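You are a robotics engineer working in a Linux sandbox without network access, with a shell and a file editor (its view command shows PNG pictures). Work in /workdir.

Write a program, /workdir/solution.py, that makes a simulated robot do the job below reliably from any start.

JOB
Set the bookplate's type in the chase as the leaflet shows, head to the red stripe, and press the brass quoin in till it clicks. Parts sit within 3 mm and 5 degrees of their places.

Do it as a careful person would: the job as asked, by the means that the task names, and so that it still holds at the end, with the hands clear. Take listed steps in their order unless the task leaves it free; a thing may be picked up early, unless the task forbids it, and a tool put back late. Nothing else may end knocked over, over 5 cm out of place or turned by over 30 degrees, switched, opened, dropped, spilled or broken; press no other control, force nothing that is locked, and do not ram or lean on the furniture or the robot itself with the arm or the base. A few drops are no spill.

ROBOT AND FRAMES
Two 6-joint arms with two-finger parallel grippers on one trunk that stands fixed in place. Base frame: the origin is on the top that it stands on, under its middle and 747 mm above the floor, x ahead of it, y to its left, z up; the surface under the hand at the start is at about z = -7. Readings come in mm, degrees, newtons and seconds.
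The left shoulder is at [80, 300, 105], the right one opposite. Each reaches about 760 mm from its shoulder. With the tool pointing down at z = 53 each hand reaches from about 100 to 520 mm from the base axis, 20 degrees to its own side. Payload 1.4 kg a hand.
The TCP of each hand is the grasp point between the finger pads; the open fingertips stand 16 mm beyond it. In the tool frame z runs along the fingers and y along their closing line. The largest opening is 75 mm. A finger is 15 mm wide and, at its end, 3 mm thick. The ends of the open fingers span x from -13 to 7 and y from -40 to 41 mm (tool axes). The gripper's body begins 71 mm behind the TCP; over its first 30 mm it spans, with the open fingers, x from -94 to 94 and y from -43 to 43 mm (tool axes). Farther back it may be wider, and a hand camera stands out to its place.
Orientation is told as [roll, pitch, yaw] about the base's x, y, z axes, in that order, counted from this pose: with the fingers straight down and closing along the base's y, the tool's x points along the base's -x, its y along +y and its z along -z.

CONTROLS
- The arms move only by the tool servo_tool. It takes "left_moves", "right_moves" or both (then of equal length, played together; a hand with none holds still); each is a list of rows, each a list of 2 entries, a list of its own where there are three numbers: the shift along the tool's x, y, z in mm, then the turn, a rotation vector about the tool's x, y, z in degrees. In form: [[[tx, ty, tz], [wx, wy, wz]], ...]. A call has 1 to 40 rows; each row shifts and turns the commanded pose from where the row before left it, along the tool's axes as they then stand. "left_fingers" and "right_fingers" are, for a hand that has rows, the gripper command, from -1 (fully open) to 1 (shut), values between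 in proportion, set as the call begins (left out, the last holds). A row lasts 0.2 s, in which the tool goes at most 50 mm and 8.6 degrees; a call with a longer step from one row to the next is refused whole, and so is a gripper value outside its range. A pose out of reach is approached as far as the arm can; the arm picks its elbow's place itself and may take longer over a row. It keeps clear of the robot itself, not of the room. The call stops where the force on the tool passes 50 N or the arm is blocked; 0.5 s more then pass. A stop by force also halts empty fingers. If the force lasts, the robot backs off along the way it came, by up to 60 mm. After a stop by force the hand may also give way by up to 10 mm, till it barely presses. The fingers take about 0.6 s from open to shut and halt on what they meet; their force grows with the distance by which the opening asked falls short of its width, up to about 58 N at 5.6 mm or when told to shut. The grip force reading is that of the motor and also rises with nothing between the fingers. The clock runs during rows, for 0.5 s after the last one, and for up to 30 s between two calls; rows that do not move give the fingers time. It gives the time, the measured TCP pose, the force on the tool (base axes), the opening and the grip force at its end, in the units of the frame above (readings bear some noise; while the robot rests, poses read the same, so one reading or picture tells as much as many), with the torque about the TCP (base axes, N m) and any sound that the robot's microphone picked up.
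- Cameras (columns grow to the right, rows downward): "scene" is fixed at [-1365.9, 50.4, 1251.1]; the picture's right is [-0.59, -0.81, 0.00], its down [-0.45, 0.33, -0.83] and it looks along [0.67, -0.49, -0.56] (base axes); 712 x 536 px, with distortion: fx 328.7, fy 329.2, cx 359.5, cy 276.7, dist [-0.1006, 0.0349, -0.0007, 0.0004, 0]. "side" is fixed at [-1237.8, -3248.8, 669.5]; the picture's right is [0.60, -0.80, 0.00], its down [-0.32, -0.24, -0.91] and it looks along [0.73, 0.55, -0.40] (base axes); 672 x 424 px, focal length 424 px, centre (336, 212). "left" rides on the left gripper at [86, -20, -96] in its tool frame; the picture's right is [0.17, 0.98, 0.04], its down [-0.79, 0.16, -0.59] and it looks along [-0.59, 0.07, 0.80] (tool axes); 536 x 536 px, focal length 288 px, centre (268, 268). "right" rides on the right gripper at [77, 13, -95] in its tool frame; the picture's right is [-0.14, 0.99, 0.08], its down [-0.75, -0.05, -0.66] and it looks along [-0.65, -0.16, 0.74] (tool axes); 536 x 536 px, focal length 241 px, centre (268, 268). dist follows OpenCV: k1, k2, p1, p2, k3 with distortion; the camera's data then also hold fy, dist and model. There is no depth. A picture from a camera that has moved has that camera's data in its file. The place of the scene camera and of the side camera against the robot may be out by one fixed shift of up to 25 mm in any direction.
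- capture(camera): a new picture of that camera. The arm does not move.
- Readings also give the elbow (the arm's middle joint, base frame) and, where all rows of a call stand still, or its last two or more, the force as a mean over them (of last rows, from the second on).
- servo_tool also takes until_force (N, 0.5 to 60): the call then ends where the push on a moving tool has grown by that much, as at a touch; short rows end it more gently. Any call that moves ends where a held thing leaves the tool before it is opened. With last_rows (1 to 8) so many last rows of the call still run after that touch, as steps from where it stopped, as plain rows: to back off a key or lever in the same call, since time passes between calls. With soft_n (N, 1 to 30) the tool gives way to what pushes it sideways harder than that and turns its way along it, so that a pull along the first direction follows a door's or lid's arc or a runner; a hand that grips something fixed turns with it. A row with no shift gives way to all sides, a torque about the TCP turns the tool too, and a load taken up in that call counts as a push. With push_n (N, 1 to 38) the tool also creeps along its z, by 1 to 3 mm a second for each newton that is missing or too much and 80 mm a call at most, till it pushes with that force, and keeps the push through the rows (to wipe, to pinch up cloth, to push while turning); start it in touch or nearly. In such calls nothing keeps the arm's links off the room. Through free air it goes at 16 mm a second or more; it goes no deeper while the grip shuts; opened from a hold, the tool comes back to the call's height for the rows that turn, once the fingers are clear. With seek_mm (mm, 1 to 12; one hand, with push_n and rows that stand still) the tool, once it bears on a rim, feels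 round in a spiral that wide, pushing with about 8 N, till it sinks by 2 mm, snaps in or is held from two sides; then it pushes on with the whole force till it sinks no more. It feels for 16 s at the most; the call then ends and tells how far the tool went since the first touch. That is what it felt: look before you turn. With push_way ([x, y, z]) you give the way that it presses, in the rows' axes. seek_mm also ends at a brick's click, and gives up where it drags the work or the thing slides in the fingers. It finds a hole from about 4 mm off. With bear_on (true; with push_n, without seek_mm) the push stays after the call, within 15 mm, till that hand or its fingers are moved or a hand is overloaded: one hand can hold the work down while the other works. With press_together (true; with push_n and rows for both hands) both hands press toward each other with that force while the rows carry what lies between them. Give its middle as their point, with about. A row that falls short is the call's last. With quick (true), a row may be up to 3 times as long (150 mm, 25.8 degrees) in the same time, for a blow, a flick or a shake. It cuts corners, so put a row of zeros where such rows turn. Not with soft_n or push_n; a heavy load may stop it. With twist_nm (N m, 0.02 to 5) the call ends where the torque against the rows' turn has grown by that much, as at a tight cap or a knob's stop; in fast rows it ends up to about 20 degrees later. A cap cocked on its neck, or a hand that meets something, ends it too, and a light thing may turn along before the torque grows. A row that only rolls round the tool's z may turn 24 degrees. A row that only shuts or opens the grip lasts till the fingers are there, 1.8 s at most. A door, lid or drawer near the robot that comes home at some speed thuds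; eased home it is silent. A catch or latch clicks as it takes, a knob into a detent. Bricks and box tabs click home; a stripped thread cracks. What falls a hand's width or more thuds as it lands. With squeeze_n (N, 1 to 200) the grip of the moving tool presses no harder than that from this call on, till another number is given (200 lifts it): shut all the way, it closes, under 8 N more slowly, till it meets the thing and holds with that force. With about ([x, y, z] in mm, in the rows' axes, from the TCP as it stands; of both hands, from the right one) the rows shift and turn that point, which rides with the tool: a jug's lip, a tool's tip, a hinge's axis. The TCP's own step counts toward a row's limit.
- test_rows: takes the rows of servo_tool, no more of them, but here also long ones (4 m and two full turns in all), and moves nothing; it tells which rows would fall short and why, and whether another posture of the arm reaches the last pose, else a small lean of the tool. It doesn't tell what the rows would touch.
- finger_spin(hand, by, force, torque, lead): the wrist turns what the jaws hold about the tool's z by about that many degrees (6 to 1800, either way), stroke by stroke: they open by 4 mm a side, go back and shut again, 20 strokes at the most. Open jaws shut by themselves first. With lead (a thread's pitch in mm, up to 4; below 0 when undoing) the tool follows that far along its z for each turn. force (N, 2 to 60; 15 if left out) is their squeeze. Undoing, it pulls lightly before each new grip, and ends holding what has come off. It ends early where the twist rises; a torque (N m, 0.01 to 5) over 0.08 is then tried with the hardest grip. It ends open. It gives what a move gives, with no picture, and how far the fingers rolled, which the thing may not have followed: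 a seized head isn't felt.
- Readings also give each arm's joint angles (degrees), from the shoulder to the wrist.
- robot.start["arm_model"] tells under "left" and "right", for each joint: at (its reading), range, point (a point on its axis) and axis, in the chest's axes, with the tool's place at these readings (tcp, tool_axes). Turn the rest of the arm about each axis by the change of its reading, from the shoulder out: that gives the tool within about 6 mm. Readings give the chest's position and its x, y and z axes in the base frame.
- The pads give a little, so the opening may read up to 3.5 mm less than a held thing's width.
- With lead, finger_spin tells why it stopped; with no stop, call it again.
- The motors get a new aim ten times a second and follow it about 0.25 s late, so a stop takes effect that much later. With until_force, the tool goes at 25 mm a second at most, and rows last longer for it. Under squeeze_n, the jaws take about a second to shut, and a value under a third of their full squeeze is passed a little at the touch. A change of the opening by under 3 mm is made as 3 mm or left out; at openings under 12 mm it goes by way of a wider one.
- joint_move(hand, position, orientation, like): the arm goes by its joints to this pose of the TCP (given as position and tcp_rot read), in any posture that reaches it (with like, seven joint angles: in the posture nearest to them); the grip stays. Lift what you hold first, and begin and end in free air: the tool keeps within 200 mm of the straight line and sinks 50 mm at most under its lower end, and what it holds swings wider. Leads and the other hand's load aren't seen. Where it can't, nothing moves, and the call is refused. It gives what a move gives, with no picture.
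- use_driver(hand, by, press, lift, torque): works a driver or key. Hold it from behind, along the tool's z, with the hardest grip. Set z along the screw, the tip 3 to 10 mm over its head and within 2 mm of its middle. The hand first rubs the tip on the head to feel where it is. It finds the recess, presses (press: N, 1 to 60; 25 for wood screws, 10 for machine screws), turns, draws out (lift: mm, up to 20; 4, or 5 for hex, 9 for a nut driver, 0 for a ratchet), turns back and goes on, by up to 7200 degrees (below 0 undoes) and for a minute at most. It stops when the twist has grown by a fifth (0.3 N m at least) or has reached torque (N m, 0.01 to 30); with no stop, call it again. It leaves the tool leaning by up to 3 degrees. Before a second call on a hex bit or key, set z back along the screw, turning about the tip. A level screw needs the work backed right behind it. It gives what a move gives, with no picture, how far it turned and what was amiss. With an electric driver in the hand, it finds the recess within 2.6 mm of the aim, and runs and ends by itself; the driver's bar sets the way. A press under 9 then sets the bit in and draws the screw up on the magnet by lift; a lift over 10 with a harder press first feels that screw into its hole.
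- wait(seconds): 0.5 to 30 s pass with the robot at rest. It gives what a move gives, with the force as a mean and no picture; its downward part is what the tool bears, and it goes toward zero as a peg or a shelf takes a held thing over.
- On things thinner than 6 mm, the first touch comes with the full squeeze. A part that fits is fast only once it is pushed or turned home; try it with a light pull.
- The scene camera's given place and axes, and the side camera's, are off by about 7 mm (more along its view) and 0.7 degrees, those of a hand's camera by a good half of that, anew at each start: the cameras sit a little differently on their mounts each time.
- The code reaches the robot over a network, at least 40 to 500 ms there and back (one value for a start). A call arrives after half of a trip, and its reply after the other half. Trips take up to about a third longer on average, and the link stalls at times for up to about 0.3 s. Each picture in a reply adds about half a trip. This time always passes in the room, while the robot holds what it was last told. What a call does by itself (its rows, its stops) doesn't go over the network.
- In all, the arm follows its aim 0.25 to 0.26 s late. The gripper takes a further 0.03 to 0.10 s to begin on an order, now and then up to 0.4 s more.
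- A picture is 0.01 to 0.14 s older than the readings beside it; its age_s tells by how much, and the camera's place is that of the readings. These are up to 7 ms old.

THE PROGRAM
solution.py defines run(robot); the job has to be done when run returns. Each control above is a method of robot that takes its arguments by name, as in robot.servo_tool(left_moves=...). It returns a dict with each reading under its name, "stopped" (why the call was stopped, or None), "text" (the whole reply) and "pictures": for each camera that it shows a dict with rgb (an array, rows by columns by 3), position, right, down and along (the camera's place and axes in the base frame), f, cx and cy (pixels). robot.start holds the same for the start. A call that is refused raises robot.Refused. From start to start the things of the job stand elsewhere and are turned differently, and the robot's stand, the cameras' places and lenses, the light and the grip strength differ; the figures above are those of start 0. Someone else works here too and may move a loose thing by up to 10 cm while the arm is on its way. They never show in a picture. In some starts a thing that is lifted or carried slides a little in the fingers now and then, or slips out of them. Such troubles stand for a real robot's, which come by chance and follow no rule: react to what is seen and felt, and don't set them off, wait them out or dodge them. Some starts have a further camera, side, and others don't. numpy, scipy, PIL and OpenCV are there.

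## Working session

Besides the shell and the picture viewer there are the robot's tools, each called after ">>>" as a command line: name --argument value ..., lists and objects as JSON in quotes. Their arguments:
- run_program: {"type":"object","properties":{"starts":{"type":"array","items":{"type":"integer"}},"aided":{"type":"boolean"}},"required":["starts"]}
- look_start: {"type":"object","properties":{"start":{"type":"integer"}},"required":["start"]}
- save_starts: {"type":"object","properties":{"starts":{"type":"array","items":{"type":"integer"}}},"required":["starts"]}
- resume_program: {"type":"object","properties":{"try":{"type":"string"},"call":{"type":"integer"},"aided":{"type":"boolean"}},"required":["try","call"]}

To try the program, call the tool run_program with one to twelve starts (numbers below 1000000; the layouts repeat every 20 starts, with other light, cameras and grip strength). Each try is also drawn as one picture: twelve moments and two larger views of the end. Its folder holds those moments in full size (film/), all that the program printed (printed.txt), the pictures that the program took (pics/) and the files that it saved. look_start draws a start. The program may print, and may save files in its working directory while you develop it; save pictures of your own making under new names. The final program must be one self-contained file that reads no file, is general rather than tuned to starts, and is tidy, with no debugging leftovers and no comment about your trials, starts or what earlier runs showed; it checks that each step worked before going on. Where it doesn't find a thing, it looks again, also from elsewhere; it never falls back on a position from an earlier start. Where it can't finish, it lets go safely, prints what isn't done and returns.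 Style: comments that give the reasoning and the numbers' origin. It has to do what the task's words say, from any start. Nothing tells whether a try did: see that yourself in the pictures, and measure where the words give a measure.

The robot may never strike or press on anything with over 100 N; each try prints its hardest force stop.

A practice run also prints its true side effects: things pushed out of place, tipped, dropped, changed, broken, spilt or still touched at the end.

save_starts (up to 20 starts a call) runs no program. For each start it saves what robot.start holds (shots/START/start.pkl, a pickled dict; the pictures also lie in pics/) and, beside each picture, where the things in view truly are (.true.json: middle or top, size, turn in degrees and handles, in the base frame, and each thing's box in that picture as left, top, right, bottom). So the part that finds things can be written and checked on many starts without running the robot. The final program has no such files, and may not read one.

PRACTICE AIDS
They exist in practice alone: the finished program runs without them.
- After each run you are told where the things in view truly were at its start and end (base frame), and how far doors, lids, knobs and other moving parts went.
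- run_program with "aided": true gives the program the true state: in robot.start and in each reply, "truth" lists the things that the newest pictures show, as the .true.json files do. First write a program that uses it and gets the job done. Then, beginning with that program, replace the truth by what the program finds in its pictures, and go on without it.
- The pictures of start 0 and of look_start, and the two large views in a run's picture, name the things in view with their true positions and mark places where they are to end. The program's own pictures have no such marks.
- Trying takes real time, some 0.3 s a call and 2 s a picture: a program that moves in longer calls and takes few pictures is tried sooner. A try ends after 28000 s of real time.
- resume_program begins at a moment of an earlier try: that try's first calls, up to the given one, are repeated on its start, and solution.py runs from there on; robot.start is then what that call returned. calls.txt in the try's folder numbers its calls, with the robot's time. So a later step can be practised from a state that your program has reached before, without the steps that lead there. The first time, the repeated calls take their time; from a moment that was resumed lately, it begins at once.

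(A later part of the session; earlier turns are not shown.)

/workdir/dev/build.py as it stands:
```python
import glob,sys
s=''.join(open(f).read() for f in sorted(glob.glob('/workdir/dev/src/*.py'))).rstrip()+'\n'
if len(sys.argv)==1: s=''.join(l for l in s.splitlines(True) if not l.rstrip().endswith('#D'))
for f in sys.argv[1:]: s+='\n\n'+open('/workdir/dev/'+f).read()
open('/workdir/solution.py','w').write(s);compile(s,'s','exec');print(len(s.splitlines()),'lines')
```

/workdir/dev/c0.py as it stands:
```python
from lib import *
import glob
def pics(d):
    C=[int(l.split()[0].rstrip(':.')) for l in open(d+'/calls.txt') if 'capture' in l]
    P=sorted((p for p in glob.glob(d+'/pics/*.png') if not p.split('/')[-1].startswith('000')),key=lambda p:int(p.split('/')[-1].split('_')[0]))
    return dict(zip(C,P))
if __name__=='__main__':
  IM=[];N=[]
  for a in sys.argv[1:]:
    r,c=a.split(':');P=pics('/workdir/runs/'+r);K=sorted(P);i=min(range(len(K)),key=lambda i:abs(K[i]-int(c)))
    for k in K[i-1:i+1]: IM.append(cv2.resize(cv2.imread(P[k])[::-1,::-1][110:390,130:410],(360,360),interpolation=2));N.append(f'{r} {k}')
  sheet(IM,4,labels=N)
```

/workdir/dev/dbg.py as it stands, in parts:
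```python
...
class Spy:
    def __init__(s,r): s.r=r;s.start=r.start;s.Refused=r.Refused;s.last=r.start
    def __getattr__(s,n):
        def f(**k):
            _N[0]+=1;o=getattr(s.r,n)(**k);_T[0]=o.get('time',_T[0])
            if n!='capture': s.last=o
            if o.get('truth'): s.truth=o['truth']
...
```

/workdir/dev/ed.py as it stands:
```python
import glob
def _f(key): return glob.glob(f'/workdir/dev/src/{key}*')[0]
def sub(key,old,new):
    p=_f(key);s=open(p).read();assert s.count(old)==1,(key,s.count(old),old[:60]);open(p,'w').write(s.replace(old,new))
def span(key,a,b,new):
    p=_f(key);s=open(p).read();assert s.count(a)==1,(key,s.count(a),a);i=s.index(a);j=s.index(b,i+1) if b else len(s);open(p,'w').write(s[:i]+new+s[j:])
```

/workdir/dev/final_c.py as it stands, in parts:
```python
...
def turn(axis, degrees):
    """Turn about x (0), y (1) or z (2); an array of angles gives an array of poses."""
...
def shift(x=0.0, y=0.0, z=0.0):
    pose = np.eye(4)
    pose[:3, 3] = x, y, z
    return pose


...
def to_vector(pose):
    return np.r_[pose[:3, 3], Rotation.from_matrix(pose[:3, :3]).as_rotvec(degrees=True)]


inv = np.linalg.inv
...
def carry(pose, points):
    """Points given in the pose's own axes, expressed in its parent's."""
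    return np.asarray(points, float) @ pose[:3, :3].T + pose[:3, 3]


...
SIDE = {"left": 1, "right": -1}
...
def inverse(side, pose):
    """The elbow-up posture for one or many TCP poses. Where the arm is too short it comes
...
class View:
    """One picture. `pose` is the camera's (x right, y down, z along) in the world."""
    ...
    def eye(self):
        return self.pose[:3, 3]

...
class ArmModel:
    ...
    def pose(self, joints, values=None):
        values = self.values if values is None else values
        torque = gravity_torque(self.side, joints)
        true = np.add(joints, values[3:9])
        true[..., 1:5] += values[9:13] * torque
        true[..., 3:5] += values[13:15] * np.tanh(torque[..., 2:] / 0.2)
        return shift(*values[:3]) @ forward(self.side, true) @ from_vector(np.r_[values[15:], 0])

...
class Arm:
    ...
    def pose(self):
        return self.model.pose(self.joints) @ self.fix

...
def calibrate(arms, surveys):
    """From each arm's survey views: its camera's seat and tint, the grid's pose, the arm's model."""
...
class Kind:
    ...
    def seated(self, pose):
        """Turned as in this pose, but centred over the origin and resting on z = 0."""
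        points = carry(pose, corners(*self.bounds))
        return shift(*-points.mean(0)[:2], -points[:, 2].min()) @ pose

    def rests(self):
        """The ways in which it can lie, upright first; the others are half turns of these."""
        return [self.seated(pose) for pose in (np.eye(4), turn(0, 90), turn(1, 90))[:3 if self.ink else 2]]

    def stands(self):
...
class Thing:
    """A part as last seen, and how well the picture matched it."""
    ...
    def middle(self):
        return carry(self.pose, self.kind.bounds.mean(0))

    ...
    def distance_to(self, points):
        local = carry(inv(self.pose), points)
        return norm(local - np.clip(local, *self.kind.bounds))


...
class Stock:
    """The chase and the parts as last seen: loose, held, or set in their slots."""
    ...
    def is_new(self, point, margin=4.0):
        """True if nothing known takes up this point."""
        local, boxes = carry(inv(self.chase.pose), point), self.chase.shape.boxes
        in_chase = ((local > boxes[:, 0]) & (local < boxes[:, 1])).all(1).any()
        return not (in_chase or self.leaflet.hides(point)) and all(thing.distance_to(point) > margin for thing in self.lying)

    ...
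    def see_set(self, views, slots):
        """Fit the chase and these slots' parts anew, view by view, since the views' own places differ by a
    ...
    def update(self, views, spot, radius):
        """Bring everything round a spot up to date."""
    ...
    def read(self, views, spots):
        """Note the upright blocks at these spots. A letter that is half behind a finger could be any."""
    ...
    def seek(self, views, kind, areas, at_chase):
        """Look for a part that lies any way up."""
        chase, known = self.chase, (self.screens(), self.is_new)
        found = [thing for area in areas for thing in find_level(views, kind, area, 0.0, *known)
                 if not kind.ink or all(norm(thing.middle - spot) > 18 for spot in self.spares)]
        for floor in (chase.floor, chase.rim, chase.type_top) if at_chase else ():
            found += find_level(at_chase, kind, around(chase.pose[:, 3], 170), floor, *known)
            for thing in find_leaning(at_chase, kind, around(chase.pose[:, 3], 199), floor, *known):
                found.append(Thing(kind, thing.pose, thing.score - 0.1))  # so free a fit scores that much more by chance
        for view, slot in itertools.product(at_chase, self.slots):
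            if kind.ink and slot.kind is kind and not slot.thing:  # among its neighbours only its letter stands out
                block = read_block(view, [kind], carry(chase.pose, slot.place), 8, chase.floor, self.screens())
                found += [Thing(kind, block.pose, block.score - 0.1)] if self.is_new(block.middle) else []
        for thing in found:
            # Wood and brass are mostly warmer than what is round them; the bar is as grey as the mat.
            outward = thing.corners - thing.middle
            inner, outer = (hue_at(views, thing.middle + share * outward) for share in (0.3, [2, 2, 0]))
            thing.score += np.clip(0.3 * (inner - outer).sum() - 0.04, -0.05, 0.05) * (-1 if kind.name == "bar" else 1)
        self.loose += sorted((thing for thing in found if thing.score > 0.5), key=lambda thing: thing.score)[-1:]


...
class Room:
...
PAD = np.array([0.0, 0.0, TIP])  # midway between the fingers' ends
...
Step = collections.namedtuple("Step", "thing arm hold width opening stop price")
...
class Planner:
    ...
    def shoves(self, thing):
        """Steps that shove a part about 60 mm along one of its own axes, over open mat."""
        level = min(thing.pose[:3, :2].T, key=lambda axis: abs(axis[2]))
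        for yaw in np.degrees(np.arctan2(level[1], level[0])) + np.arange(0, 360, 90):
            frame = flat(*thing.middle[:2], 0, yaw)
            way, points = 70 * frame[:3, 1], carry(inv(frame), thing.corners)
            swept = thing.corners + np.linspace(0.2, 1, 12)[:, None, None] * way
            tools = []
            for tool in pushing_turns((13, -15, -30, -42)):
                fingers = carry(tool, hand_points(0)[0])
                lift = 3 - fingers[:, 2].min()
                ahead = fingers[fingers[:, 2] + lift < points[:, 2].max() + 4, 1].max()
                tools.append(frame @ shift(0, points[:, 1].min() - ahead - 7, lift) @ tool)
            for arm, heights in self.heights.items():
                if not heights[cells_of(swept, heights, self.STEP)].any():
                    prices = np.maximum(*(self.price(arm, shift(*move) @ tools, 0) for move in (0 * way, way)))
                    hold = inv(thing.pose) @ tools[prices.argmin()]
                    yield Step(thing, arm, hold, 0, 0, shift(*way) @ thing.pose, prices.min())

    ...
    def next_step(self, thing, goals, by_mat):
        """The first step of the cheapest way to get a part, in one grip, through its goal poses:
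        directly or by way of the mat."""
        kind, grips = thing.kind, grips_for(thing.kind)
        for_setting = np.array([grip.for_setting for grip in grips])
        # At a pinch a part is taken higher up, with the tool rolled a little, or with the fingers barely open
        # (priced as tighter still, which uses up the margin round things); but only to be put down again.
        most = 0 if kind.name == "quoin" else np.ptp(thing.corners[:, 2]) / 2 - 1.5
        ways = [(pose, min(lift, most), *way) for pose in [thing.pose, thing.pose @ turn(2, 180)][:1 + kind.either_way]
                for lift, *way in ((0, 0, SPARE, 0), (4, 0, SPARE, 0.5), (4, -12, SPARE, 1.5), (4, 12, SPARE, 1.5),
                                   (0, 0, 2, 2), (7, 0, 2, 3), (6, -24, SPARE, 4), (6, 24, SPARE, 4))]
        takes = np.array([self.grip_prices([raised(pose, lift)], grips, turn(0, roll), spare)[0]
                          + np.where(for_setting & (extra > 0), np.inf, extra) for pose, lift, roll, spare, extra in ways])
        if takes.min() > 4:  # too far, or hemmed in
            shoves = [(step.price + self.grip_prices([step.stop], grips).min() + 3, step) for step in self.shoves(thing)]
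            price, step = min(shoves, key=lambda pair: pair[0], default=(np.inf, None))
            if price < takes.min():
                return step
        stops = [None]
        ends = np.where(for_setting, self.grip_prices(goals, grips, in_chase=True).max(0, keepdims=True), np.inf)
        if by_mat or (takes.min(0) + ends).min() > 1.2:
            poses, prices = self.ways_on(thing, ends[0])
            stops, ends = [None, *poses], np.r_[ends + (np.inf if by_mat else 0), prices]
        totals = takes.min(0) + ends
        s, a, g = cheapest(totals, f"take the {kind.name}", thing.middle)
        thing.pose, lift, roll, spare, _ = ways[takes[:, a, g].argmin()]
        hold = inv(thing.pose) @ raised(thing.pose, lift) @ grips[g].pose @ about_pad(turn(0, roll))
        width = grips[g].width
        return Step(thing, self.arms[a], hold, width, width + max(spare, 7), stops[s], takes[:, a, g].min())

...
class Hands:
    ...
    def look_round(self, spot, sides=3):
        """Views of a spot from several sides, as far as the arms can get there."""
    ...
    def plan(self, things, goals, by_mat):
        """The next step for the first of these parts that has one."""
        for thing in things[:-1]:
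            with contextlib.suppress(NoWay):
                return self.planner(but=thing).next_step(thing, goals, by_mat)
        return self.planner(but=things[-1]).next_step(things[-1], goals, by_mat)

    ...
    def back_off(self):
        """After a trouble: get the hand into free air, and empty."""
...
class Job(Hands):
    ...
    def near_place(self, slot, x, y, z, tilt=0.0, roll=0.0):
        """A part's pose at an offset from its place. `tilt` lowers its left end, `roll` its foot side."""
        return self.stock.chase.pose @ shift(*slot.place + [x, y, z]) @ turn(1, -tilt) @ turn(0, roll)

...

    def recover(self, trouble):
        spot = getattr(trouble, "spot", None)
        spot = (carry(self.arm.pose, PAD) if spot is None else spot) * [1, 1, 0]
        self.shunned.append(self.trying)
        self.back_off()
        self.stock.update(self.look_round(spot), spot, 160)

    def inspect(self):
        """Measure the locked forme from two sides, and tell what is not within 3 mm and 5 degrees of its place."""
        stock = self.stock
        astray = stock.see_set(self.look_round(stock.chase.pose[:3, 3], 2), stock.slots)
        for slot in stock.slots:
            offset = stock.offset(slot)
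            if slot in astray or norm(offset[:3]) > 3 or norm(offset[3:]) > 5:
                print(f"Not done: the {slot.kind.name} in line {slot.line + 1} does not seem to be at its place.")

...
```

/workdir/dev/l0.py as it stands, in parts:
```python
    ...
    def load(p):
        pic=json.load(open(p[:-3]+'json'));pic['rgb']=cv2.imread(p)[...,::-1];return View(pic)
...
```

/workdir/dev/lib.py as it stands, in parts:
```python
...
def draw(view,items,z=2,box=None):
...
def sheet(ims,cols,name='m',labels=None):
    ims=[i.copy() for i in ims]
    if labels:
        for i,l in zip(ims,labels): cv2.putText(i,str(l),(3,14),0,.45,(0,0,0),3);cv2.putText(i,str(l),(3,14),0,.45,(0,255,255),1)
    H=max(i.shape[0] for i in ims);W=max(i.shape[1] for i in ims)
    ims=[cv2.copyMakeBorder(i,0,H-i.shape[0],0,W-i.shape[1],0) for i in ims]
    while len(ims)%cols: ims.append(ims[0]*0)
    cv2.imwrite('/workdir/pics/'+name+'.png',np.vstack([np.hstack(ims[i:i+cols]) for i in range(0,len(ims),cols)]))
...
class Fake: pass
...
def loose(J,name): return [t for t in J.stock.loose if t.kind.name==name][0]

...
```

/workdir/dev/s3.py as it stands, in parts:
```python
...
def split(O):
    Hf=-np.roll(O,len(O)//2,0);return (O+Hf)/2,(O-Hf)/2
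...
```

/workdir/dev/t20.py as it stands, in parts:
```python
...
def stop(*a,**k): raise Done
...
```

```bash
cd /workdir/dev && cat lib.py; cat ../runs/039_start7005/pics/506_right.json; ls ../runs/039_start7005/pics/*.png | sed 's/.*\///' | sort -n | head -24 | tr '\n' ' '
```

```text
import glob as _g, pickle, json, time, sys
for _f in sorted(_g.glob('/workdir/dev/src/*.py')): exec(compile(open(_f).read(),_f,'exec'))
def say(*a): pass
def keep(*a): pass
np.set_printoptions(precision=2,suppress=True,linewidth=170)
def read_pose(r,h):
    a=r[h+'_tcp_rot'];return shift(*r[h+'_position'])@turn(2,a[2])@turn(1,a[1])@turn(0,a[0])@TOOL_DOWN
def draw(view,items,z=2,box=None):
    im=cv2.resize(view.rgb[...,::-1],None,fx=z,fy=z,interpolation=cv2.INTER_CUBIC)
    for k,(sh,pose) in enumerate(items):
        P=visible_pieces(view,sh,pose,[it for j,it in enumerate(items) if j!=k])
        for a,b in zip(view.project(carry(pose,P[:,0]-.5*P[:,1])),view.project(carry(pose,P[:,0]+.5*P[:,1]))):
            cv2.line(im,tuple(np.int32(((a+.5)*z-.5)*16)),tuple(np.int32(((b+.5)*z-.5)*16)),(0,255,0),1,cv2.LINE_AA,4)
    if box is not None:
        c,r=box;c=np.clip(np.int32(c),r,536-r);im=im[(c[1]-r)*z:(c[1]+r)*z,(c[0]-r)*z:(c[0]+r)*z]
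    return im[::-1,::-1].copy()
def sheet(ims,cols,name='m',labels=None):
    ims=[i.copy() for i in ims]
    if labels:
        for i,l in zip(ims,labels): cv2.putText(i,str(l),(3,14),0,.45,(0,0,0),3);cv2.putText(i,str(l),(3,14),0,.45,(0,255,255),1)
    H=max(i.shape[0] for i in ims);W=max(i.shape[1] for i in ims)
    ims=[cv2.copyMakeBorder(i,0,H-i.shape[0],0,W-i.shape[1],0) for i in ims]
    while len(ims)%cols: ims.append(ims[0]*0)
    cv2.imwrite('/workdir/pics/'+name+'.png',np.vstack([np.hstack(ims[i:i+cols]) for i in range(0,len(ims),cols)]))
def truth(s,run='010'):
    T={}
    for e in pickle.load(open(f'/workdir/runs/{run}_start{s}/log.pkl','rb')):
        t=e['truth'];t=t['things'] if isinstance(t,dict) else t
        for x in t or []:
            if x['centre'][2]>-50 and not any(k[0]==x['name'] and norm(np.array(k[1])-x['centre'])<5 for k in T): T[x['name'],tuple(x['centre'])]=x
    return list(T.values())
def mosaic(V,z=20,res=1.5,box=(-50,700,-560,660)):
    X,Y=np.meshgrid(np.arange(box[1],box[0],-res),np.arange(box[3],box[2],-res),indexing='ij');P=np.dstack([X,Y,0*X+z]);best=np.zeros(X.shape);out=np.zeros(X.shape+(3,),np.uint8)
    for v in V:
        w=v.shows(P)*v.eye[2]/norm(P-v.eye)**3;m=w>best;out[m]=sample(v.rgb,v.project(P))[m];best[m]=w[m]
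    return out[...,::-1].copy(),lambda p:(int((box[3]-p[1])/res),int((box[1]-p[0])/res))
def draw_truth(im,f,T):
    for t in T:
        if 'size' in t:
            c=carry(flat(*t['centre'],t['yaw']),np.array([[1,1,0],[1,-1,0],[-1,-1,0],[-1,1,0]])*t['size']/2);cv2.polylines(im,[np.array([f(p) for p in c])],True,(0,255,0),1)
class Fake: pass
def survey(s,run='010'):
    L=pickle.load(open(f'/workdir/runs/{run}_start{s}/log.pkl','rb'));R=Fake();R.start=dict(L[0]['r']);R.start['pictures']={e['h']:e['pic'] for e in (L[0],L[2])}
    arms=[Arm(R,h) for h in SIDE];S=[]
    for a in arms:
        V=[]
        for e in L:
            if e['h']==a.side and e['r'][a.side+'_opening']>70: a.take(e['r']);V.append(a.as_view(e['pic']))
        S.append(V)
    calibrate(arms,S);return arms,S
STARTS=(101,102,103,104,106,110,112,115,116,117)
def bundle(make,P0,inst,spread,its=6,psd=3.):
    "inst: list of dict(views,pose,scale); fits shared params"
    K=list(P0);p=dict(P0);k=len(K);spread=np.maximum(spread,1e-4)
    for it in range(its):
        sh=make(p);H=np.zeros((k,k));G=np.zeros(k);dP=[]
        for n in K:
            q=dict(p);q[n]+=1e-5;dP.append(make(q).pieces[:,0]-sh.pieces[:,0])
        for c in inst:
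            f=fit_edges(c['views'],sh.scaled(c['scale']),c['pose'],spread,reach=5 if it<2 else 3);c['pose']=f.pose;c['scale']*=f.size;c['fit']=f
            T=c['pose']@np.diag([c['scale']]*3+[1]);M=np.diag(np.r_[np.zeros(k),1/spread**2]);b=np.zeros(k+7)
            if 's0' in c: M[-1,-1]+=1/.0015**2;b[-1]-=(c['scale']/c['s0']-1)/.0015**2
            for v in c['views']:
                P=visible_pieces(v,sh,T)
                if not len(P): continue
                idx=[np.argmin(norm((sh.pieces-x).reshape(-1,15))) for x in P]
                m,nr,off,cl=edge_candidates(v,P,T,4);w=cl*np.exp(-.5*(off/(1.8 if it<2 else .7))**2);w/=w.sum(1,keepdims=True)+.25
                r=(w*off).sum(1)/(w.sum(1)+1e-9);w=w.sum(1)/.5**2
                J=np.array([((v.project(carry(T,P[:,0]+d[idx]))-m)*nr).sum(1)*1e5 for d in dP]+[((v.project(carry(T@from_vector(u*1e-5),P[:,0]*(1+u[6]*1e-5)))-m)*nr).sum(1)*1e5 for u in np.eye(7)]).T
                M+=(J.T*w)@J;b+=J.T@(w*r)
            X=M[:k,k:]@inv(M[k:,k:]);H+=M[:k,:k]-X@M[k:,:k];G+=b[:k]-X@b[k:]
        pr=np.full(k,1/psd**2);d=np.linalg.solve(H+np.diag(pr),G-pr*np.array([p[n]-P0[n] for n in K]))
        for n,x in zip(K,d):p[n]+=x
    print({n:round(float(x),2) for n,x in p.items()},np.array([c['fit'].score for c in inst]));return p
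def wide(views,sh,pose,r=15,a=3):
    P=[(v,visible_pieces(v,sh,pose)) for v in views];D=np.array(list(itertools.product(np.arange(-r,r+1.),np.arange(-r,r+1.),[0])));best=(-9e9,)
    F=[edge_field(v.rgb,1.,.04) for v in views]
    for y in np.arange(-a,a+1.):
        T=shift(*pose[:3,3])@turn(2,y)@shift(*-pose[:3,3])@pose;sc=0
        for (v,p),f in zip(P,F):
            if not len(p): continue
            m=carry(T,p[:,0]);t=v.project(carry(T,p[:,0]+p[:,1]))-v.project(m);an=2*np.arctan2(t[:,0],-t[:,1]);sc=sc+(sample(f,v.project(m+D[:,None]))*np.c_[np.cos(an),np.sin(an)]).sum((1,2))
        if np.max(sc)>best[0]: best=(np.max(sc),shift(*D[np.argmax(sc)])@T)
    return best[1]
def looks(s,run=None):
    f=open(sorted(_g.glob(f'/workdir/runs/{run or "*"}_start{s}/looks.pkl'))[-1],'rb');L=[]
    while 1:
        try:L.append(pickle.load(f))
        except Exception: return L
def as_view(e,lines=False):
    v=View.__new__(View);v.rgb=cv2.imdecode(e['png'],1);v.focal=e['f'];v.centre=e['c'];v.size=np.array([536,536]);v.pose=e['pose'];v.tint=e['tint'];v.on_grid=e['on_grid'];v.opening=e['opening']
    v.open_sight=sight_past_hand(v,e['mount'],e['opening'])
    if lines: v.pieces,v.piece_hues=line_pieces(v.rgb)
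    return v
@functools.cache
def shapes(scale): return {'chase':Chase(scale=scale).shape,**{n:k.shape for n,k in make_kinds(scale).items()}}
def items_of(e): return [(shapes(e['scale'])[n],p) for n,p in e['items']+([e['held']] if e['held'] else [])]
def restore(s,call=None,run=None,carve=True):
    "a Job with arms, room, stock as at a call of a debug run"
    L=[e for e in looks(s,run) if call is None or e['n']<=call];J=Job.__new__(Job);J.arms=[];J.shunned=[]
    for side in SIDE:
        e=[x for x in L if x['side']==side][-1];a=Arm.__new__(Arm);a.side=side;a.model=ArmModel(side);a.model.values=e['values'];a.mount=e['mount'];a.grid=e['grid'];a.joints=e['joints'];a.fix=np.eye(4);a.aim=a.read=forward(side,a.joints);a.opening=e['opening'];J.arms.append(a)
    e=L[-1];J.arm=J.arms[e['side']=='right'];J.room=None
    if carve:
        J.room=Room([as_view(x,True) for x in L[:18] if x['on_grid']],e['grid'])
        for x in L[18:]:
            if x['on_grid'] and not any(max(np.divide(apart(x['pose'],p),(60,20)))<1 for p in J.room.cameras): J.room.take_in(as_view(x,True))
    fc,an=globals()['find_chase'],Stock.add_new
    globals()['find_chase']=lambda v:Chase(e['items'][0][1],e['scale']);Stock.add_new=lambda *a:None
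    K=J.stock=Stock([],J.room and J.room.leaflet);globals()['find_chase']=fc;Stock.add_new=an;K.lumps=e['lumps']
    for n,p in e['items'][1:]:
        t=Thing(K.kinds[n],p,.9);sl=[x for x in K.slots if not x.thing and x.kind is t.kind and (abs(K.offset(x,p))<[8,14,4,9,9,15]).all()]
        if sl: sl[0].thing=t
        else: K.loose.append(t)
    J.L=L;return J
def loose(J,name): return [t for t in J.stock.loose if t.kind.name==name][0]

def true0(s):
    T={}
    for f in _g.glob(f'/workdir/shots/{s}/pics/*.true.json'):
        t=json.load(open(f));t=t['things'] if isinstance(t,dict) else t
        for x in t: T[x['name'],tuple(x['centre'])]=x
    return list(T.values())
{"position": [192.2, -104.2, 165.1], "right": [-0.1268, 0.9894, 0.0704], "down": [0.5512, 0.0112, 0.8343], "along": [0.8248, 0.1446, -0.5467], "f": 263.4, "cx": 268.0, "cy": 268.0, "age_s": 0.127}000_left.png 000_right.png 000_scene.png 000_side.png 005_left.png 008_left.png 010_left.png 013_left.png 015_left.png 018_left.png 021_left.png 023_left.png 026_right.png 028_right.png 030_right.png 033_right.png 035_right.png 038_right.png 040_right.png 043_right.png 046_left.png 048_left.png 052_left.png 056_left.png 
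```

```bash
cd /workdir/dev && cat > replay.py <<'E'
from lib import *
import glob
def say(*a): print('  ',*[np.round(x,2) if isinstance(x,(float,np.floating)) else x for x in a])
import lib; lib.say=say
class Replay:
    def __init__(s,run,start):
        s.d=f'/workdir/runs/{run}_start{start}/pics/';R=Fake();R.start=pickle.load(open(f'/workdir/shots/{start}/start.pkl','rb'))
        s.P={int(p.split('/')[-1].split('_')[0]):p for p in glob.glob(s.d+'*.png') if '/000_' not in p}
        J=s.J=Job(R);s.m0={a.side:a.mount for a in J.arms};K=sorted(s.P)
        S=[[s.raw(n)[1] for n in K[8*i:8*i+8]]+[a.first_view] for i,a in enumerate(J.arms)]
        calibrate(J.arms,S);V=[v for x in S for v in x if v.on_grid];J.room=Room(V,J.arm.grid);J.stock=Stock(V,J.room.leaflet)
    def raw(s,n,opening=75.):
        p=s.P[n];side=p.split('_')[-1][:-4];a=s.J.arms[side=='right'];pic=json.load(open(p[:-3]+'json'));pic['rgb']=cv2.imread(p)[...,::-1]
        v=View(pic);a.aim=a.read=v.told_pose@inv(s.m0[side]);v.joints=a.joints=inverse(side,a.read);v.opening=a.opening=opening;return a,v
    def look(s,n,opening=75.):
        a,v=s.raw(n,opening);a.snap=lambda:v;a.fix=np.eye(4);s.J.arm=a;return s.J.look()
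    def fill(s,count):
        K=s.J.stock
        for sl in K.slots[:count]:
            t=[t for t in K.loose if t.kind is sl.kind]
            if t: K.loose.remove(t[0])
            sl.thing=Thing(sl.kind,K.chase.pose@shift(*sl.place),.8)
E
cat > /tmp/r1.py <<'E'
from replay import *
R=Replay('039',7005);J=R.J;K=J.stock;R.fill(12);K.see_set([R.look(n) for n in (514,519)],K.filled)
K.loose=[t for t in K.loose if t.kind.name!='quoin']
V=[R.look(n) for n in (506,508,511)];print([v.on_grid for v in V])
import lib
for fn in ('find_level','find_leaning'):
    def w(*a,f=getattr(lib,fn),fn=fn):
        o=f(*a)
        for t in sorted(o,key=lambda t:-t.score)[:3]: print(fn,round(a[3]),round(t.score,2),t.middle.round(),t.pose[2,:3])
        return o
    setattr(lib,fn,w)
K.update(V,np.array([370,-130,0.]),160)
t=loose(J,'quoin');print(t.score,to_vector(inv(K.chase.pose)@t.pose))
sheet([draw(v,[(t.shape,t.pose)],1) for v in V],3)
E
PYTHONPATH=. python3 /tmp/r1.py
```

```text
Traceback (most recent call last):
  File "/tmp/r1.py", line 1, in <module>
    from replay import *
  File "/workdir/dev/replay.py", line 1, in <module>
    from lib import *
  File "/workdir/dev/lib.py", line 2, in <module>
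    for _f in sorted(_g.glob('/workdir/dev/src/*.py')): exec(compile(open(_f).read(),_f,'exec'))
                                                        ~~~~^^^^^^^^^^^^^^^^^^^^^^^^^^^^^^^^^^^^
  File "/workdir/dev/src/10_geometry.py", line 17, in <module>
    import cv2
ModuleNotFoundError: No module named 'cv2'
```

View /workdir/pics/m.png

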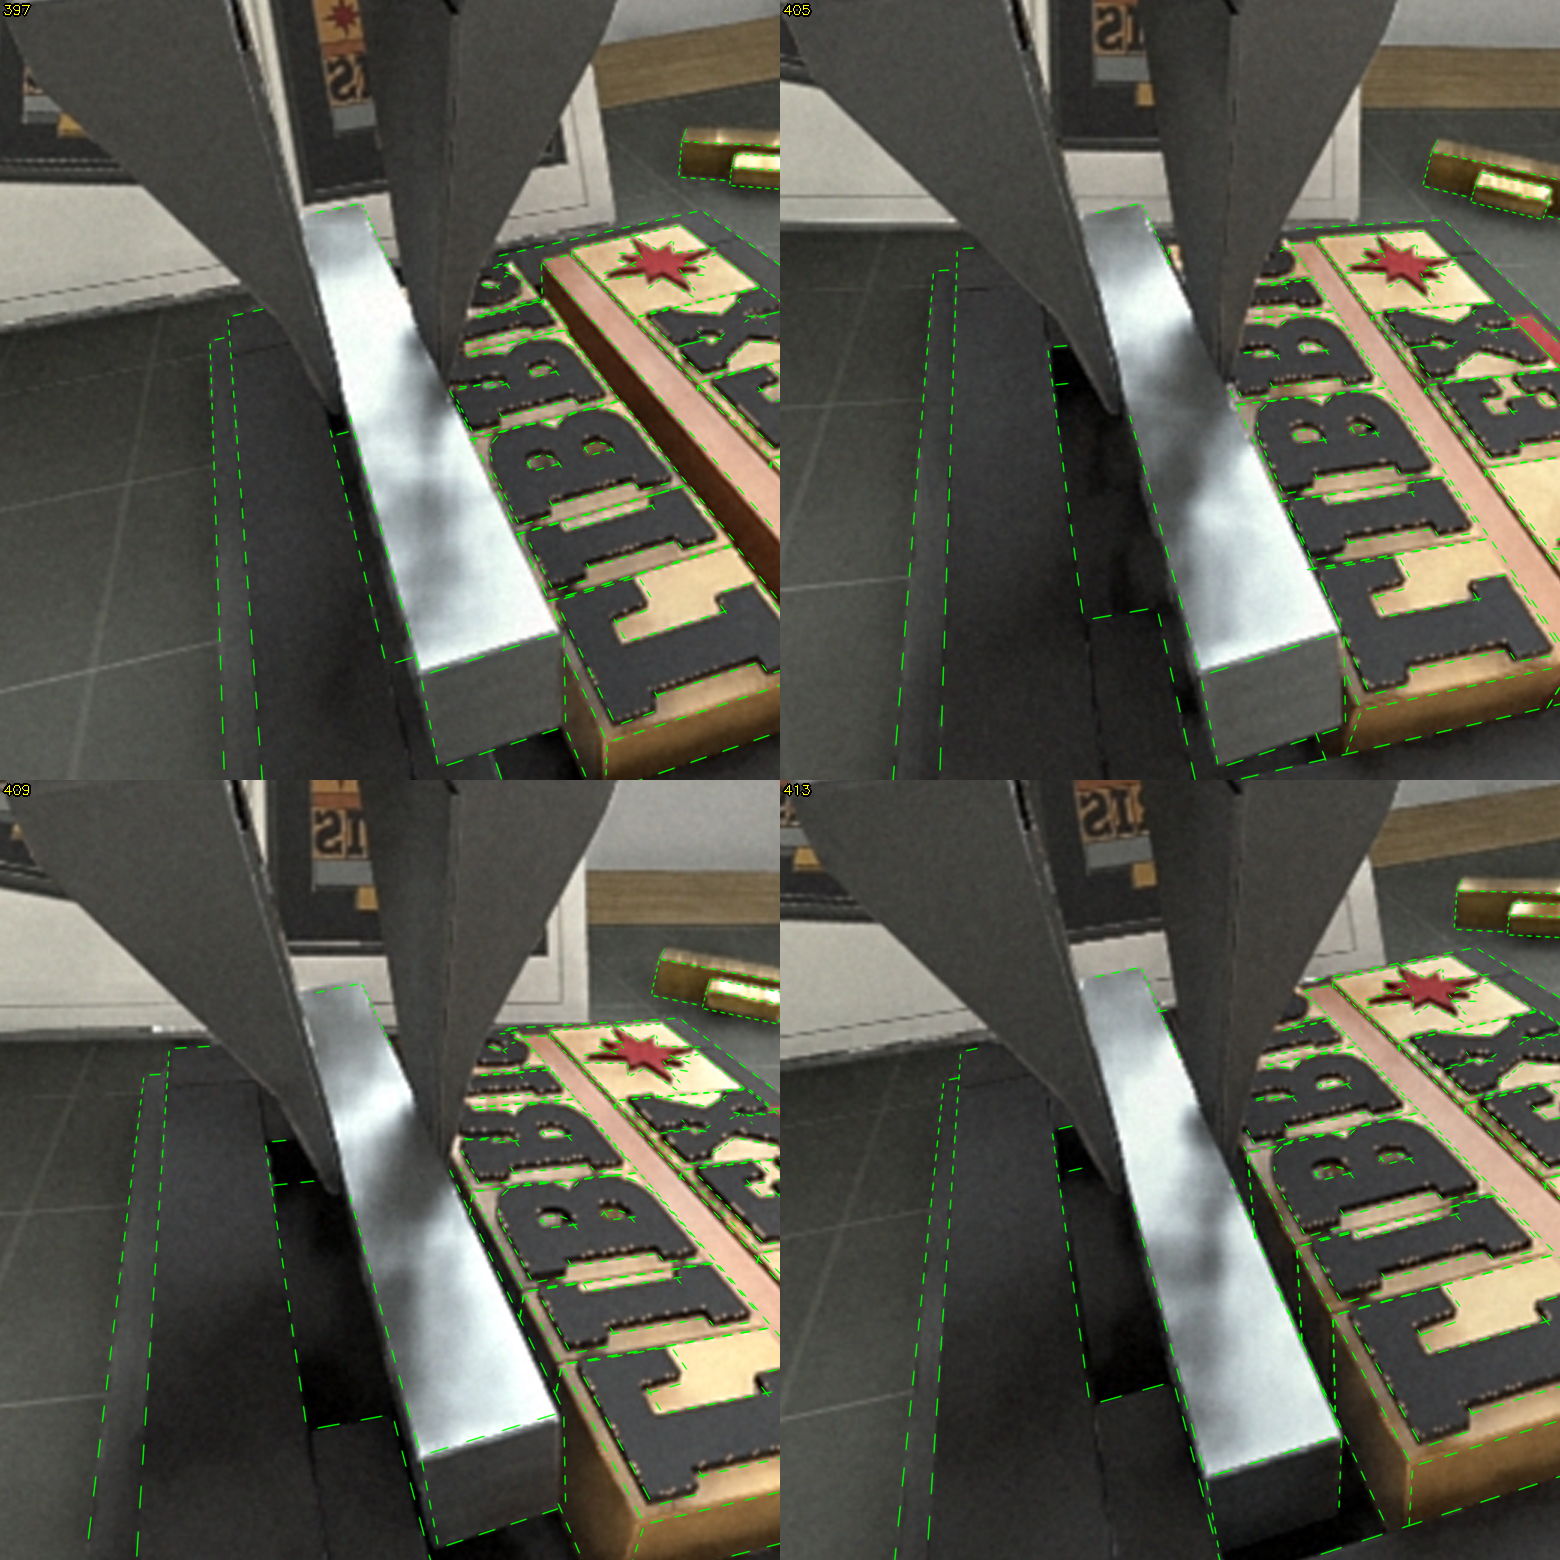

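```bash
cd /workdir/dev && rm -f ../pics/m.png; cp /tmp/r1.py r1.py && python3 r1.py
```

```text
   leaflet 0.84 1.04 [499.41 174.58] -83.67
   stock 1.08 S:0.79 E:0.77 bar:0.76 quoin:0.72[-0.  1.  0.] missing [] lumps 8
     forme star -0.6 -0.1 0 (0.7) X -0.7 -0.3 0 (0.6) E -0.2 -0.3 0 (0.8) star 0.2 -0.1 0 (0.8) reglet -0.6 -0.4 -0 (0.8) S -0.9 -0.5 -0 (0.6) I -0.8 -0.5 -0 (0.6) R -0.7 -0.5 -0 (0.6) B -0.6 -0.4 0 (0.6) I -0.3 -0.3 0 (0.6) L -0.3 -0.4 0 (0.7) bar -0.4 -0.7 -0 (0.9)
[True, True, True]
   gone []
     forme star -0.6 -0.1 0 (0.0) X -0.7 -0.3 0 (0.0) E -0.2 -0.3 0 (0.0) star 0.2 -0.1 0 (0.0) reglet -0.6 -0.4 -0 (0.0) S -0.9 -0.5 -0 (0.0) I -0.8 -0.5 -0 (0.0) R -0.7 -0.5 -0 (0.0) B -0.6 -0.4 0 (0.0) I -0.3 -0.3 0 (0.0) L -0.3 -0.4 0 (0.0) bar -0.4 -0.7 -0 (0.0)
find_level 0 0.33 [353. -27.  18.] [-0.  0.  1.]
find_level 0 0.32 [333. -23.  18.] [-0. -0.  1.]
find_level 0 0.32 [321. -22.  18.] [0. 0. 1.]
   stock 1.08  missing ['quoin'] lumps 9Traceback (most recent call last):
  File "/workdir/dev/r1.py", line 13, in <module>
    t=loose(J,'quoin');print(t.score,to_vector(inv(K.chase.pose)@t.pose))
  File "/workdir/dev/lib.py", line 116, in loose
    def loose(J,name): return [t for t in J.stock.loose if t.kind.name==name][0]
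                              ~~~~~~~~~~~~~~~~~~~~~~~~~~~~~~~~~~~~~~~~~~~~~~~^^^
IndexError: list index out of range
```

```bash
cd /workdir/dev && sed -i 's/\[370,-130,0.\]/[375,-90,0.]/' r1.py && python3 r1.py | grep -v forme
```

```text
   leaflet 0.84 1.04 [499.41 174.58] -83.67
   stock 1.08 S:0.79 E:0.77 bar:0.76 quoin:0.72[-0.  1.  0.] missing [] lumps 8
[True, True, True]
   gone []
find_level 0 0.32 [352. -27.  18.] [-0.  0.  1.]
find_level 0 0.32 [321. -22.  18.] [0. 0. 1.]
find_level 0 0.32 [333. -23.  18.] [-0. -0.  1.]
find_level 12 0.57 [367. 104.  21.] [-0.  1.  0.]
find_level 12 0.55 [331. 108.  21.] [0. 1. 0.]
find_level 12 0.39 [388. 200.  21.] [0. 1. 0.]
find_leaning 12 0.43 [302. -12.  35.] [ 0.12 -0.34  0.93]
find_leaning 12 0.38 [332.  69.  49.] [-0.17  0.48  0.86]
find_leaning 12 0.34 [498. -16.  43.] [0.04 0.6  0.8 ]
find_level 25 0.38 [517. -44.  43.] [ 0.  0. -1.]
find_level 25 0.36 [505. -46.  43.] [ 0. -0. -1.]
find_level 25 0.35 [417. 190.  34.] [-0.  1. -0.]
find_leaning 25 0.42 [306. -26.  33.] [ 0.13  0.71 -0.69]
find_leaning 25 0.38 [300. -17.  20.] [ 0.04 -0.76  0.65]
find_leaning 25 0.36 [340. -28.  26.] [ 0.01 -0.77  0.63]
find_level 37 0.39 [345.  16.  56.] [-0. -0.  1.]
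find_level 37 0.39 [335.  17.  56.] [-0.  0.  1.]
find_level 37 0.38 [357. -33.  46.] [-0.  1.  0.]
find_leaning 37 0.48 [336.  64.  45.] [ 0.1   0.94 -0.31]
find_leaning 37 0.43 [332. -38.  67.] [-0.02  0.84 -0.54]
find_leaning 37 0.42 [470. -20.  76.] [-0.22  0.49  0.85]
   stock 1.08 quoin:0.57[-0.  1.  0.] missing [] lumps 9
0.5724435911893079 [  -2.84  -52.9    20.84    0.46 -127.25 -127.12]
```

View /workdir/pics/m.png

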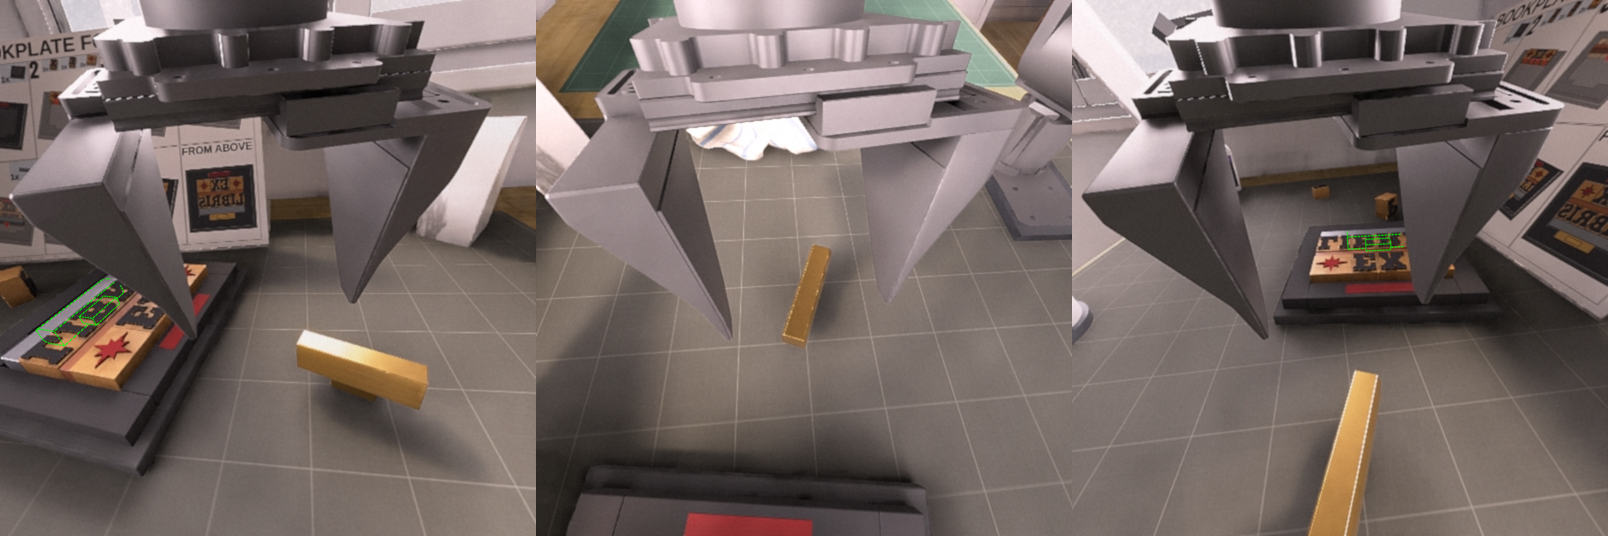

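```bash
cd /workdir/dev && cat > e.py <<'E'
from ed import *
sub('60','''        """The ways in which it can lie, upright first; the others are half turns of these."""
        return [self.seated(pose) for pose in (np.eye(4), turn(0, 90), turn(1, 90))[:3 if self.ink else 2]]
''','''        """The ways in which it can lie, upright first; the others are half turns of these, with the same outline."""
        further = [turn(1, 90)] if self.ink else [turn(0, 180)] if self.name == "quoin" else []
        return [self.seated(pose) for pose in (np.eye(4), turn(0, 90), *further)]
''')
sub('75','''        self.loose += sorted((thing for thing in found if thing.score > 0.5), key=lambda thing: thing.score)[-1:]
''','''        found = [thing for thing in found if thing.score > 0.5 and self.is_new(thing.middle, 0)]
        self.loose += sorted(found, key=lambda thing: thing.score)[-1:]
''')
sub('85','''        """Steps that shove a part about 60 mm along one of its own axes, over open mat."""
''','''        """Steps that shove a part about 60 mm along one of its own axes, over open mat.
        A quoin that has fallen on its tab cannot be gripped; shoved crosswise, it rolls onto its side."""
''')
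sub('85','''            swept = thing.corners + np.linspace(0.2, 1, 12)[:, None, None] * way
            tools = []
''','''            swept = thing.corners + np.linspace(0.2, 1, 12)[:, None, None] * way
            tools, local = [], inv(frame) @ thing.pose
            if thing.kind.name == "quoin" and local[2, 2] < -0.7 and abs(local[1, 1]) > 0.7:
                local = thing.kind.seated(turn(0, -90) @ local)
''')
sub('85','''yield Step(thing, arm, hold, 0, 0, shift(*way) @ thing.pose, prices.min())''','''yield Step(thing, arm, hold, 0, 0, shift(*way) @ frame @ local, prices.min())''')
sub('85','''        if takes.min() > 4:  # too far, or hemmed in''','''        if takes.min() > 4:  # too far, hemmed in, or on its tab''')
span('90','    def recover(self','    def inspect','''    def recover(self, trouble):
        stock, named = self.stock, getattr(trouble, "spot", None)
        spot = (carry(self.arm.pose, PAD) if named is None else named) * [1, 1, 0]
        self.shunned.append(self.trying)
        self.back_off()
        views = self.look_round(spot)
        if named is not None:  # a part that cannot be taken may not lie as it seemed to, so it is sought afresh
            stock.loose = [thing for thing in stock.loose if thing.distance_to(named) > 0]
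        stock.update(views, spot, 160)

''')
E
python3 e.py; grep -n "spot)" src/*.py | grep -E "Trouble|NoWay|cheapest"; grep -n "thing.middle)" src/85*; cat >> r1.py <<'E'
J.shunned=[];sl=K.slots[-1];goals=[J.near_place(sl,0,0,0),J.near_place(sl,3,-5,0,6,0)]
t0=time.time();st=J.plan([t],goals,False);print(time.time()-t0,st.arm.side,st.opening,st.price,to_vector(st.stop),st.stop[2,:3],to_vector(t.pose@st.hold@shift(*PAD)),t.middle)
E
python3 r1.py | grep -vE 'forme|find_leaning'
```

```text
src/85_plan.py:19:        raise NoWay(f"no way was found to {what}", spot)
250:        s, a, g = cheapest(totals, f"take the {kind.name}", thing.middle)
   leaflet 0.84 1.04 [499.41 174.58] -83.67
   stock 1.08 S:0.79 E:0.77 bar:0.76 quoin:0.72[-0.  1.  0.] missing [] lumps 8
[True, True, True]
   gone []
find_level 0 0.57 [ 313. -134.   18.] [ 0.  0. -1.]
find_level 0 0.33 [327. -20.  18.] [-0.  0. -1.]
find_level 0 0.32 [352. -27.  18.] [-0.  0.  1.]
find_level 12 0.57 [367. 104.  21.] [-0.  1.  0.]
find_level 12 0.55 [331. 108.  21.] [0. 1. 0.]
find_level 12 0.41 [339. -15.  30.] [ 0. -0.  1.]
find_level 25 0.38 [517. -44.  43.] [ 0.  0. -1.]
find_level 25 0.36 [280. -45.  43.] [ 0. -0. -1.]
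find_level 25 0.36 [505. -46.  43.] [ 0. -0. -1.]
find_level 37 0.42 [364.  59.  56.] [ 0. -0. -1.]
find_level 37 0.39 [345.  16.  56.] [-0. -0.  1.]
find_level 37 0.39 [335.  17.  56.] [-0.  0.  1.]
   stock 1.08 quoin:0.62[ 0.  0. -1.] missing [] lumps 8
0.6199891768112598 [  24.17  208.02   36.72 -112.8   140.21   -0.18]
   shove quoin 3.44 inf
0.38153743743896484 right 0 0.2734363133116773 [ 396.26 -162.18    8.72  -77.15  -55.27   55.27] [ 0. -1. -0.] [ 295.09 -127.82    3.63 -100.    139.58  -15.9 ] [ 312.55 -133.75   18.4 ]
```

```bash
cd /workdir/dev && python3 build.py dbg.py && python3 - <<'E'
from c0 import *
P=pics('/workdir/runs/039_start7005')
print([(k,v.split('/')[-1]) for k,v in P.items() if 495<int(v.split('/')[-1].split('_')[0])<515])
E
```

```text
2540 lines
[(455, '501_right.png'), (460, '506_right.png'), (462, '508_right.png'), (464, '511_right.png'), (467, '514_right.png')]
```

>>> resume_program --try "039_start7005" --call 459

```text
start 7005: the program crashed; ended at 741 s after 0 calls; force stops 0; side effects: none; picture: runs/041_start7005/film.png
truly, at the start (base frame, mm): type chase middle [358.0, 73.0, 3.0], turned 174.0 degrees; star block middle [218.0, 340.0, 3.0], turned 122.0 degrees; letter e block middle [170.0, 191.0, 3.0], turned -116.0 degrees; letter x block middle [174.0, -216.0, 3.0], turned 154.0 degrees; letter l block middle [341.0, -64.0, 3.0], turned 163.0 degrees; letter i block middle [441.0, 456.0, 3.0], turned 23.0 degrees; letter b block middle [196.0, 107.0, 3.0], turned 22.0 degrees; letter r block middle [135.0, 399.0, 3.0], turned 150.0 degrees; letter i block middle [318.0, -253.0, 3.0], turned 62.0 degrees; letter s block middle [367.0, 366.0, 3.0], turned 170.0 degrees; wooden reglet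 middle [400.0, -164.0, 2.0], turned -94.0 degrees; spring quoin middle [620.0, -131.0, -1.0], turned 136.0 degrees; letter p block middle [404.0, 238.0, 8.0], turned -137.0 degrees; linen cloth middle [326.0, -387.0, 12.0], its own corners [[297.0, -378.0, -9.0], [228.0, -460.0, 7.0], [439.0, -430.0, -9.0], [353.0, -322.0, -9.0]], 25% lying open; letter f block middle [288.0, 382.0, 3.0], turned -67.0 degrees; marble bookend middle [568.0, -295.0, 58.0], turned 140.0 degrees
truly, at the end (base frame, mm): 
Traceback (most recent call last):
  File "solution.py", line 2509, in run
    job = Job(robot)
  File "solution.py", line 2028, in __init__
    self.arms = [Arm(robot, side) for side in SIDE]
                 ~~~^^^^^^^^^^^^^
  File "solution.py", line 734, in __init__
    self.first_view = self.as_view(robot.start["pictures"][side])
                                   ~~~~~~~~~~~~~~~~~~~~~~~^^^^^^
KeyError: 'left'
```

```bash
cd /workdir/dev && python3 - <<'E'
s=open('dbg.py').read()
old="    def __init__(s,r): s.r=r;s.start=r.start;s.Refused=r.Refused;s.last=r.start\n"
new='''    def __init__(s,r):
        s.r=r;s.start=dict(r.start);s.Refused=r.Refused;s.last=r.start;P=s.start['pictures']=dict(s.start.get('pictures') or {})
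        for h in SIDE:
            if h not in P: P[h]=r.capture(camera=h)['pictures'][h]
'''
if old in s: open('dbg.py','w').write(s.replace(old,new))
E
grep -n "on its tab" src/*.py; grep -n "sought afresh" src/*.py; python3 build.py dbg.py
```

```text
src/85_plan.py:190:        A quoin that has fallen on its tab cannot be gripped; shoved crosswise, it rolls onto its side."""
src/85_plan.py:238:        if takes.min() > 4:  # too far, hemmed in, or on its tab
src/90_job.py:455:        if named is not None:  # a part that cannot be taken may not lie as it seemed to, so it is sought afresh
2543 lines
```

>>> resume_program --try "039_start7005" --call 459

```text
start 7005: the program ran to its end; ended at 1977 s after 338 calls; force stops 0; side effects: none; picture: runs/042_start7005/film.png
truly, at the start (base frame, mm): type chase middle [358.0, 73.0, 3.0], turned 174.0 degrees; star block middle [218.0, 340.0, 3.0], turned 122.0 degrees; letter e block middle [170.0, 191.0, 3.0], turned -116.0 degrees; letter x block middle [174.0, -216.0, 3.0], turned 154.0 degrees; letter l block middle [341.0, -64.0, 3.0], turned 163.0 degrees; letter i block middle [441.0, 456.0, 3.0], turned 23.0 degrees; letter b block middle [196.0, 107.0, 3.0], turned 22.0 degrees; letter r block middle [135.0, 399.0, 3.0], turned 150.0 degrees; letter i block middle [318.0, -253.0, 3.0], turned 62.0 degrees; letter s block middle [367.0, 366.0, 3.0], turned 170.0 degrees; wooden reglet middle [400.0, -164.0, 2.0], turned -94.0 degrees; spring quoin middle [620.0, -131.0, -1.0], turned 136.0 degrees; letter p block middle [404.0, 238.0, 8.0], turned -137.0 degrees; linen cloth middle [326.0, -387.0, 12.0], its own corners [[297.0, -378.0, -9.0], [228.0, -460.0, 7.0], [439.0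, -430.0, -9.0], [353.0, -322.0, -9.0]], 25% lying open; letter f block middle [288.0, 382.0, 3.0], turned -67.0 degrees; marble bookend middle [568.0, -295.0, 58.0], turned 140.0 degrees
truly, at the end (base frame, mm): 
Looking again, because the star cannot be found.
Looking again, because no way was found to take the L.
Looking again, because no way was found to take the B.
Looking again, because the left arm fell short of its aim.
Looking again, because no way was found to take the star.
Looking again, because no way was found to take the R.
Looking again, because the left arm fell short of its aim.
Looking again, because no way was found to take the E.
Looking again, because no way was found to take the I.
Looking again, because no way was found to take the star.
Not done, because no way was found to take the star. Still to be set: star, X, E, star, reglet, S, I, R, B, I, L, bar, quoin.
```

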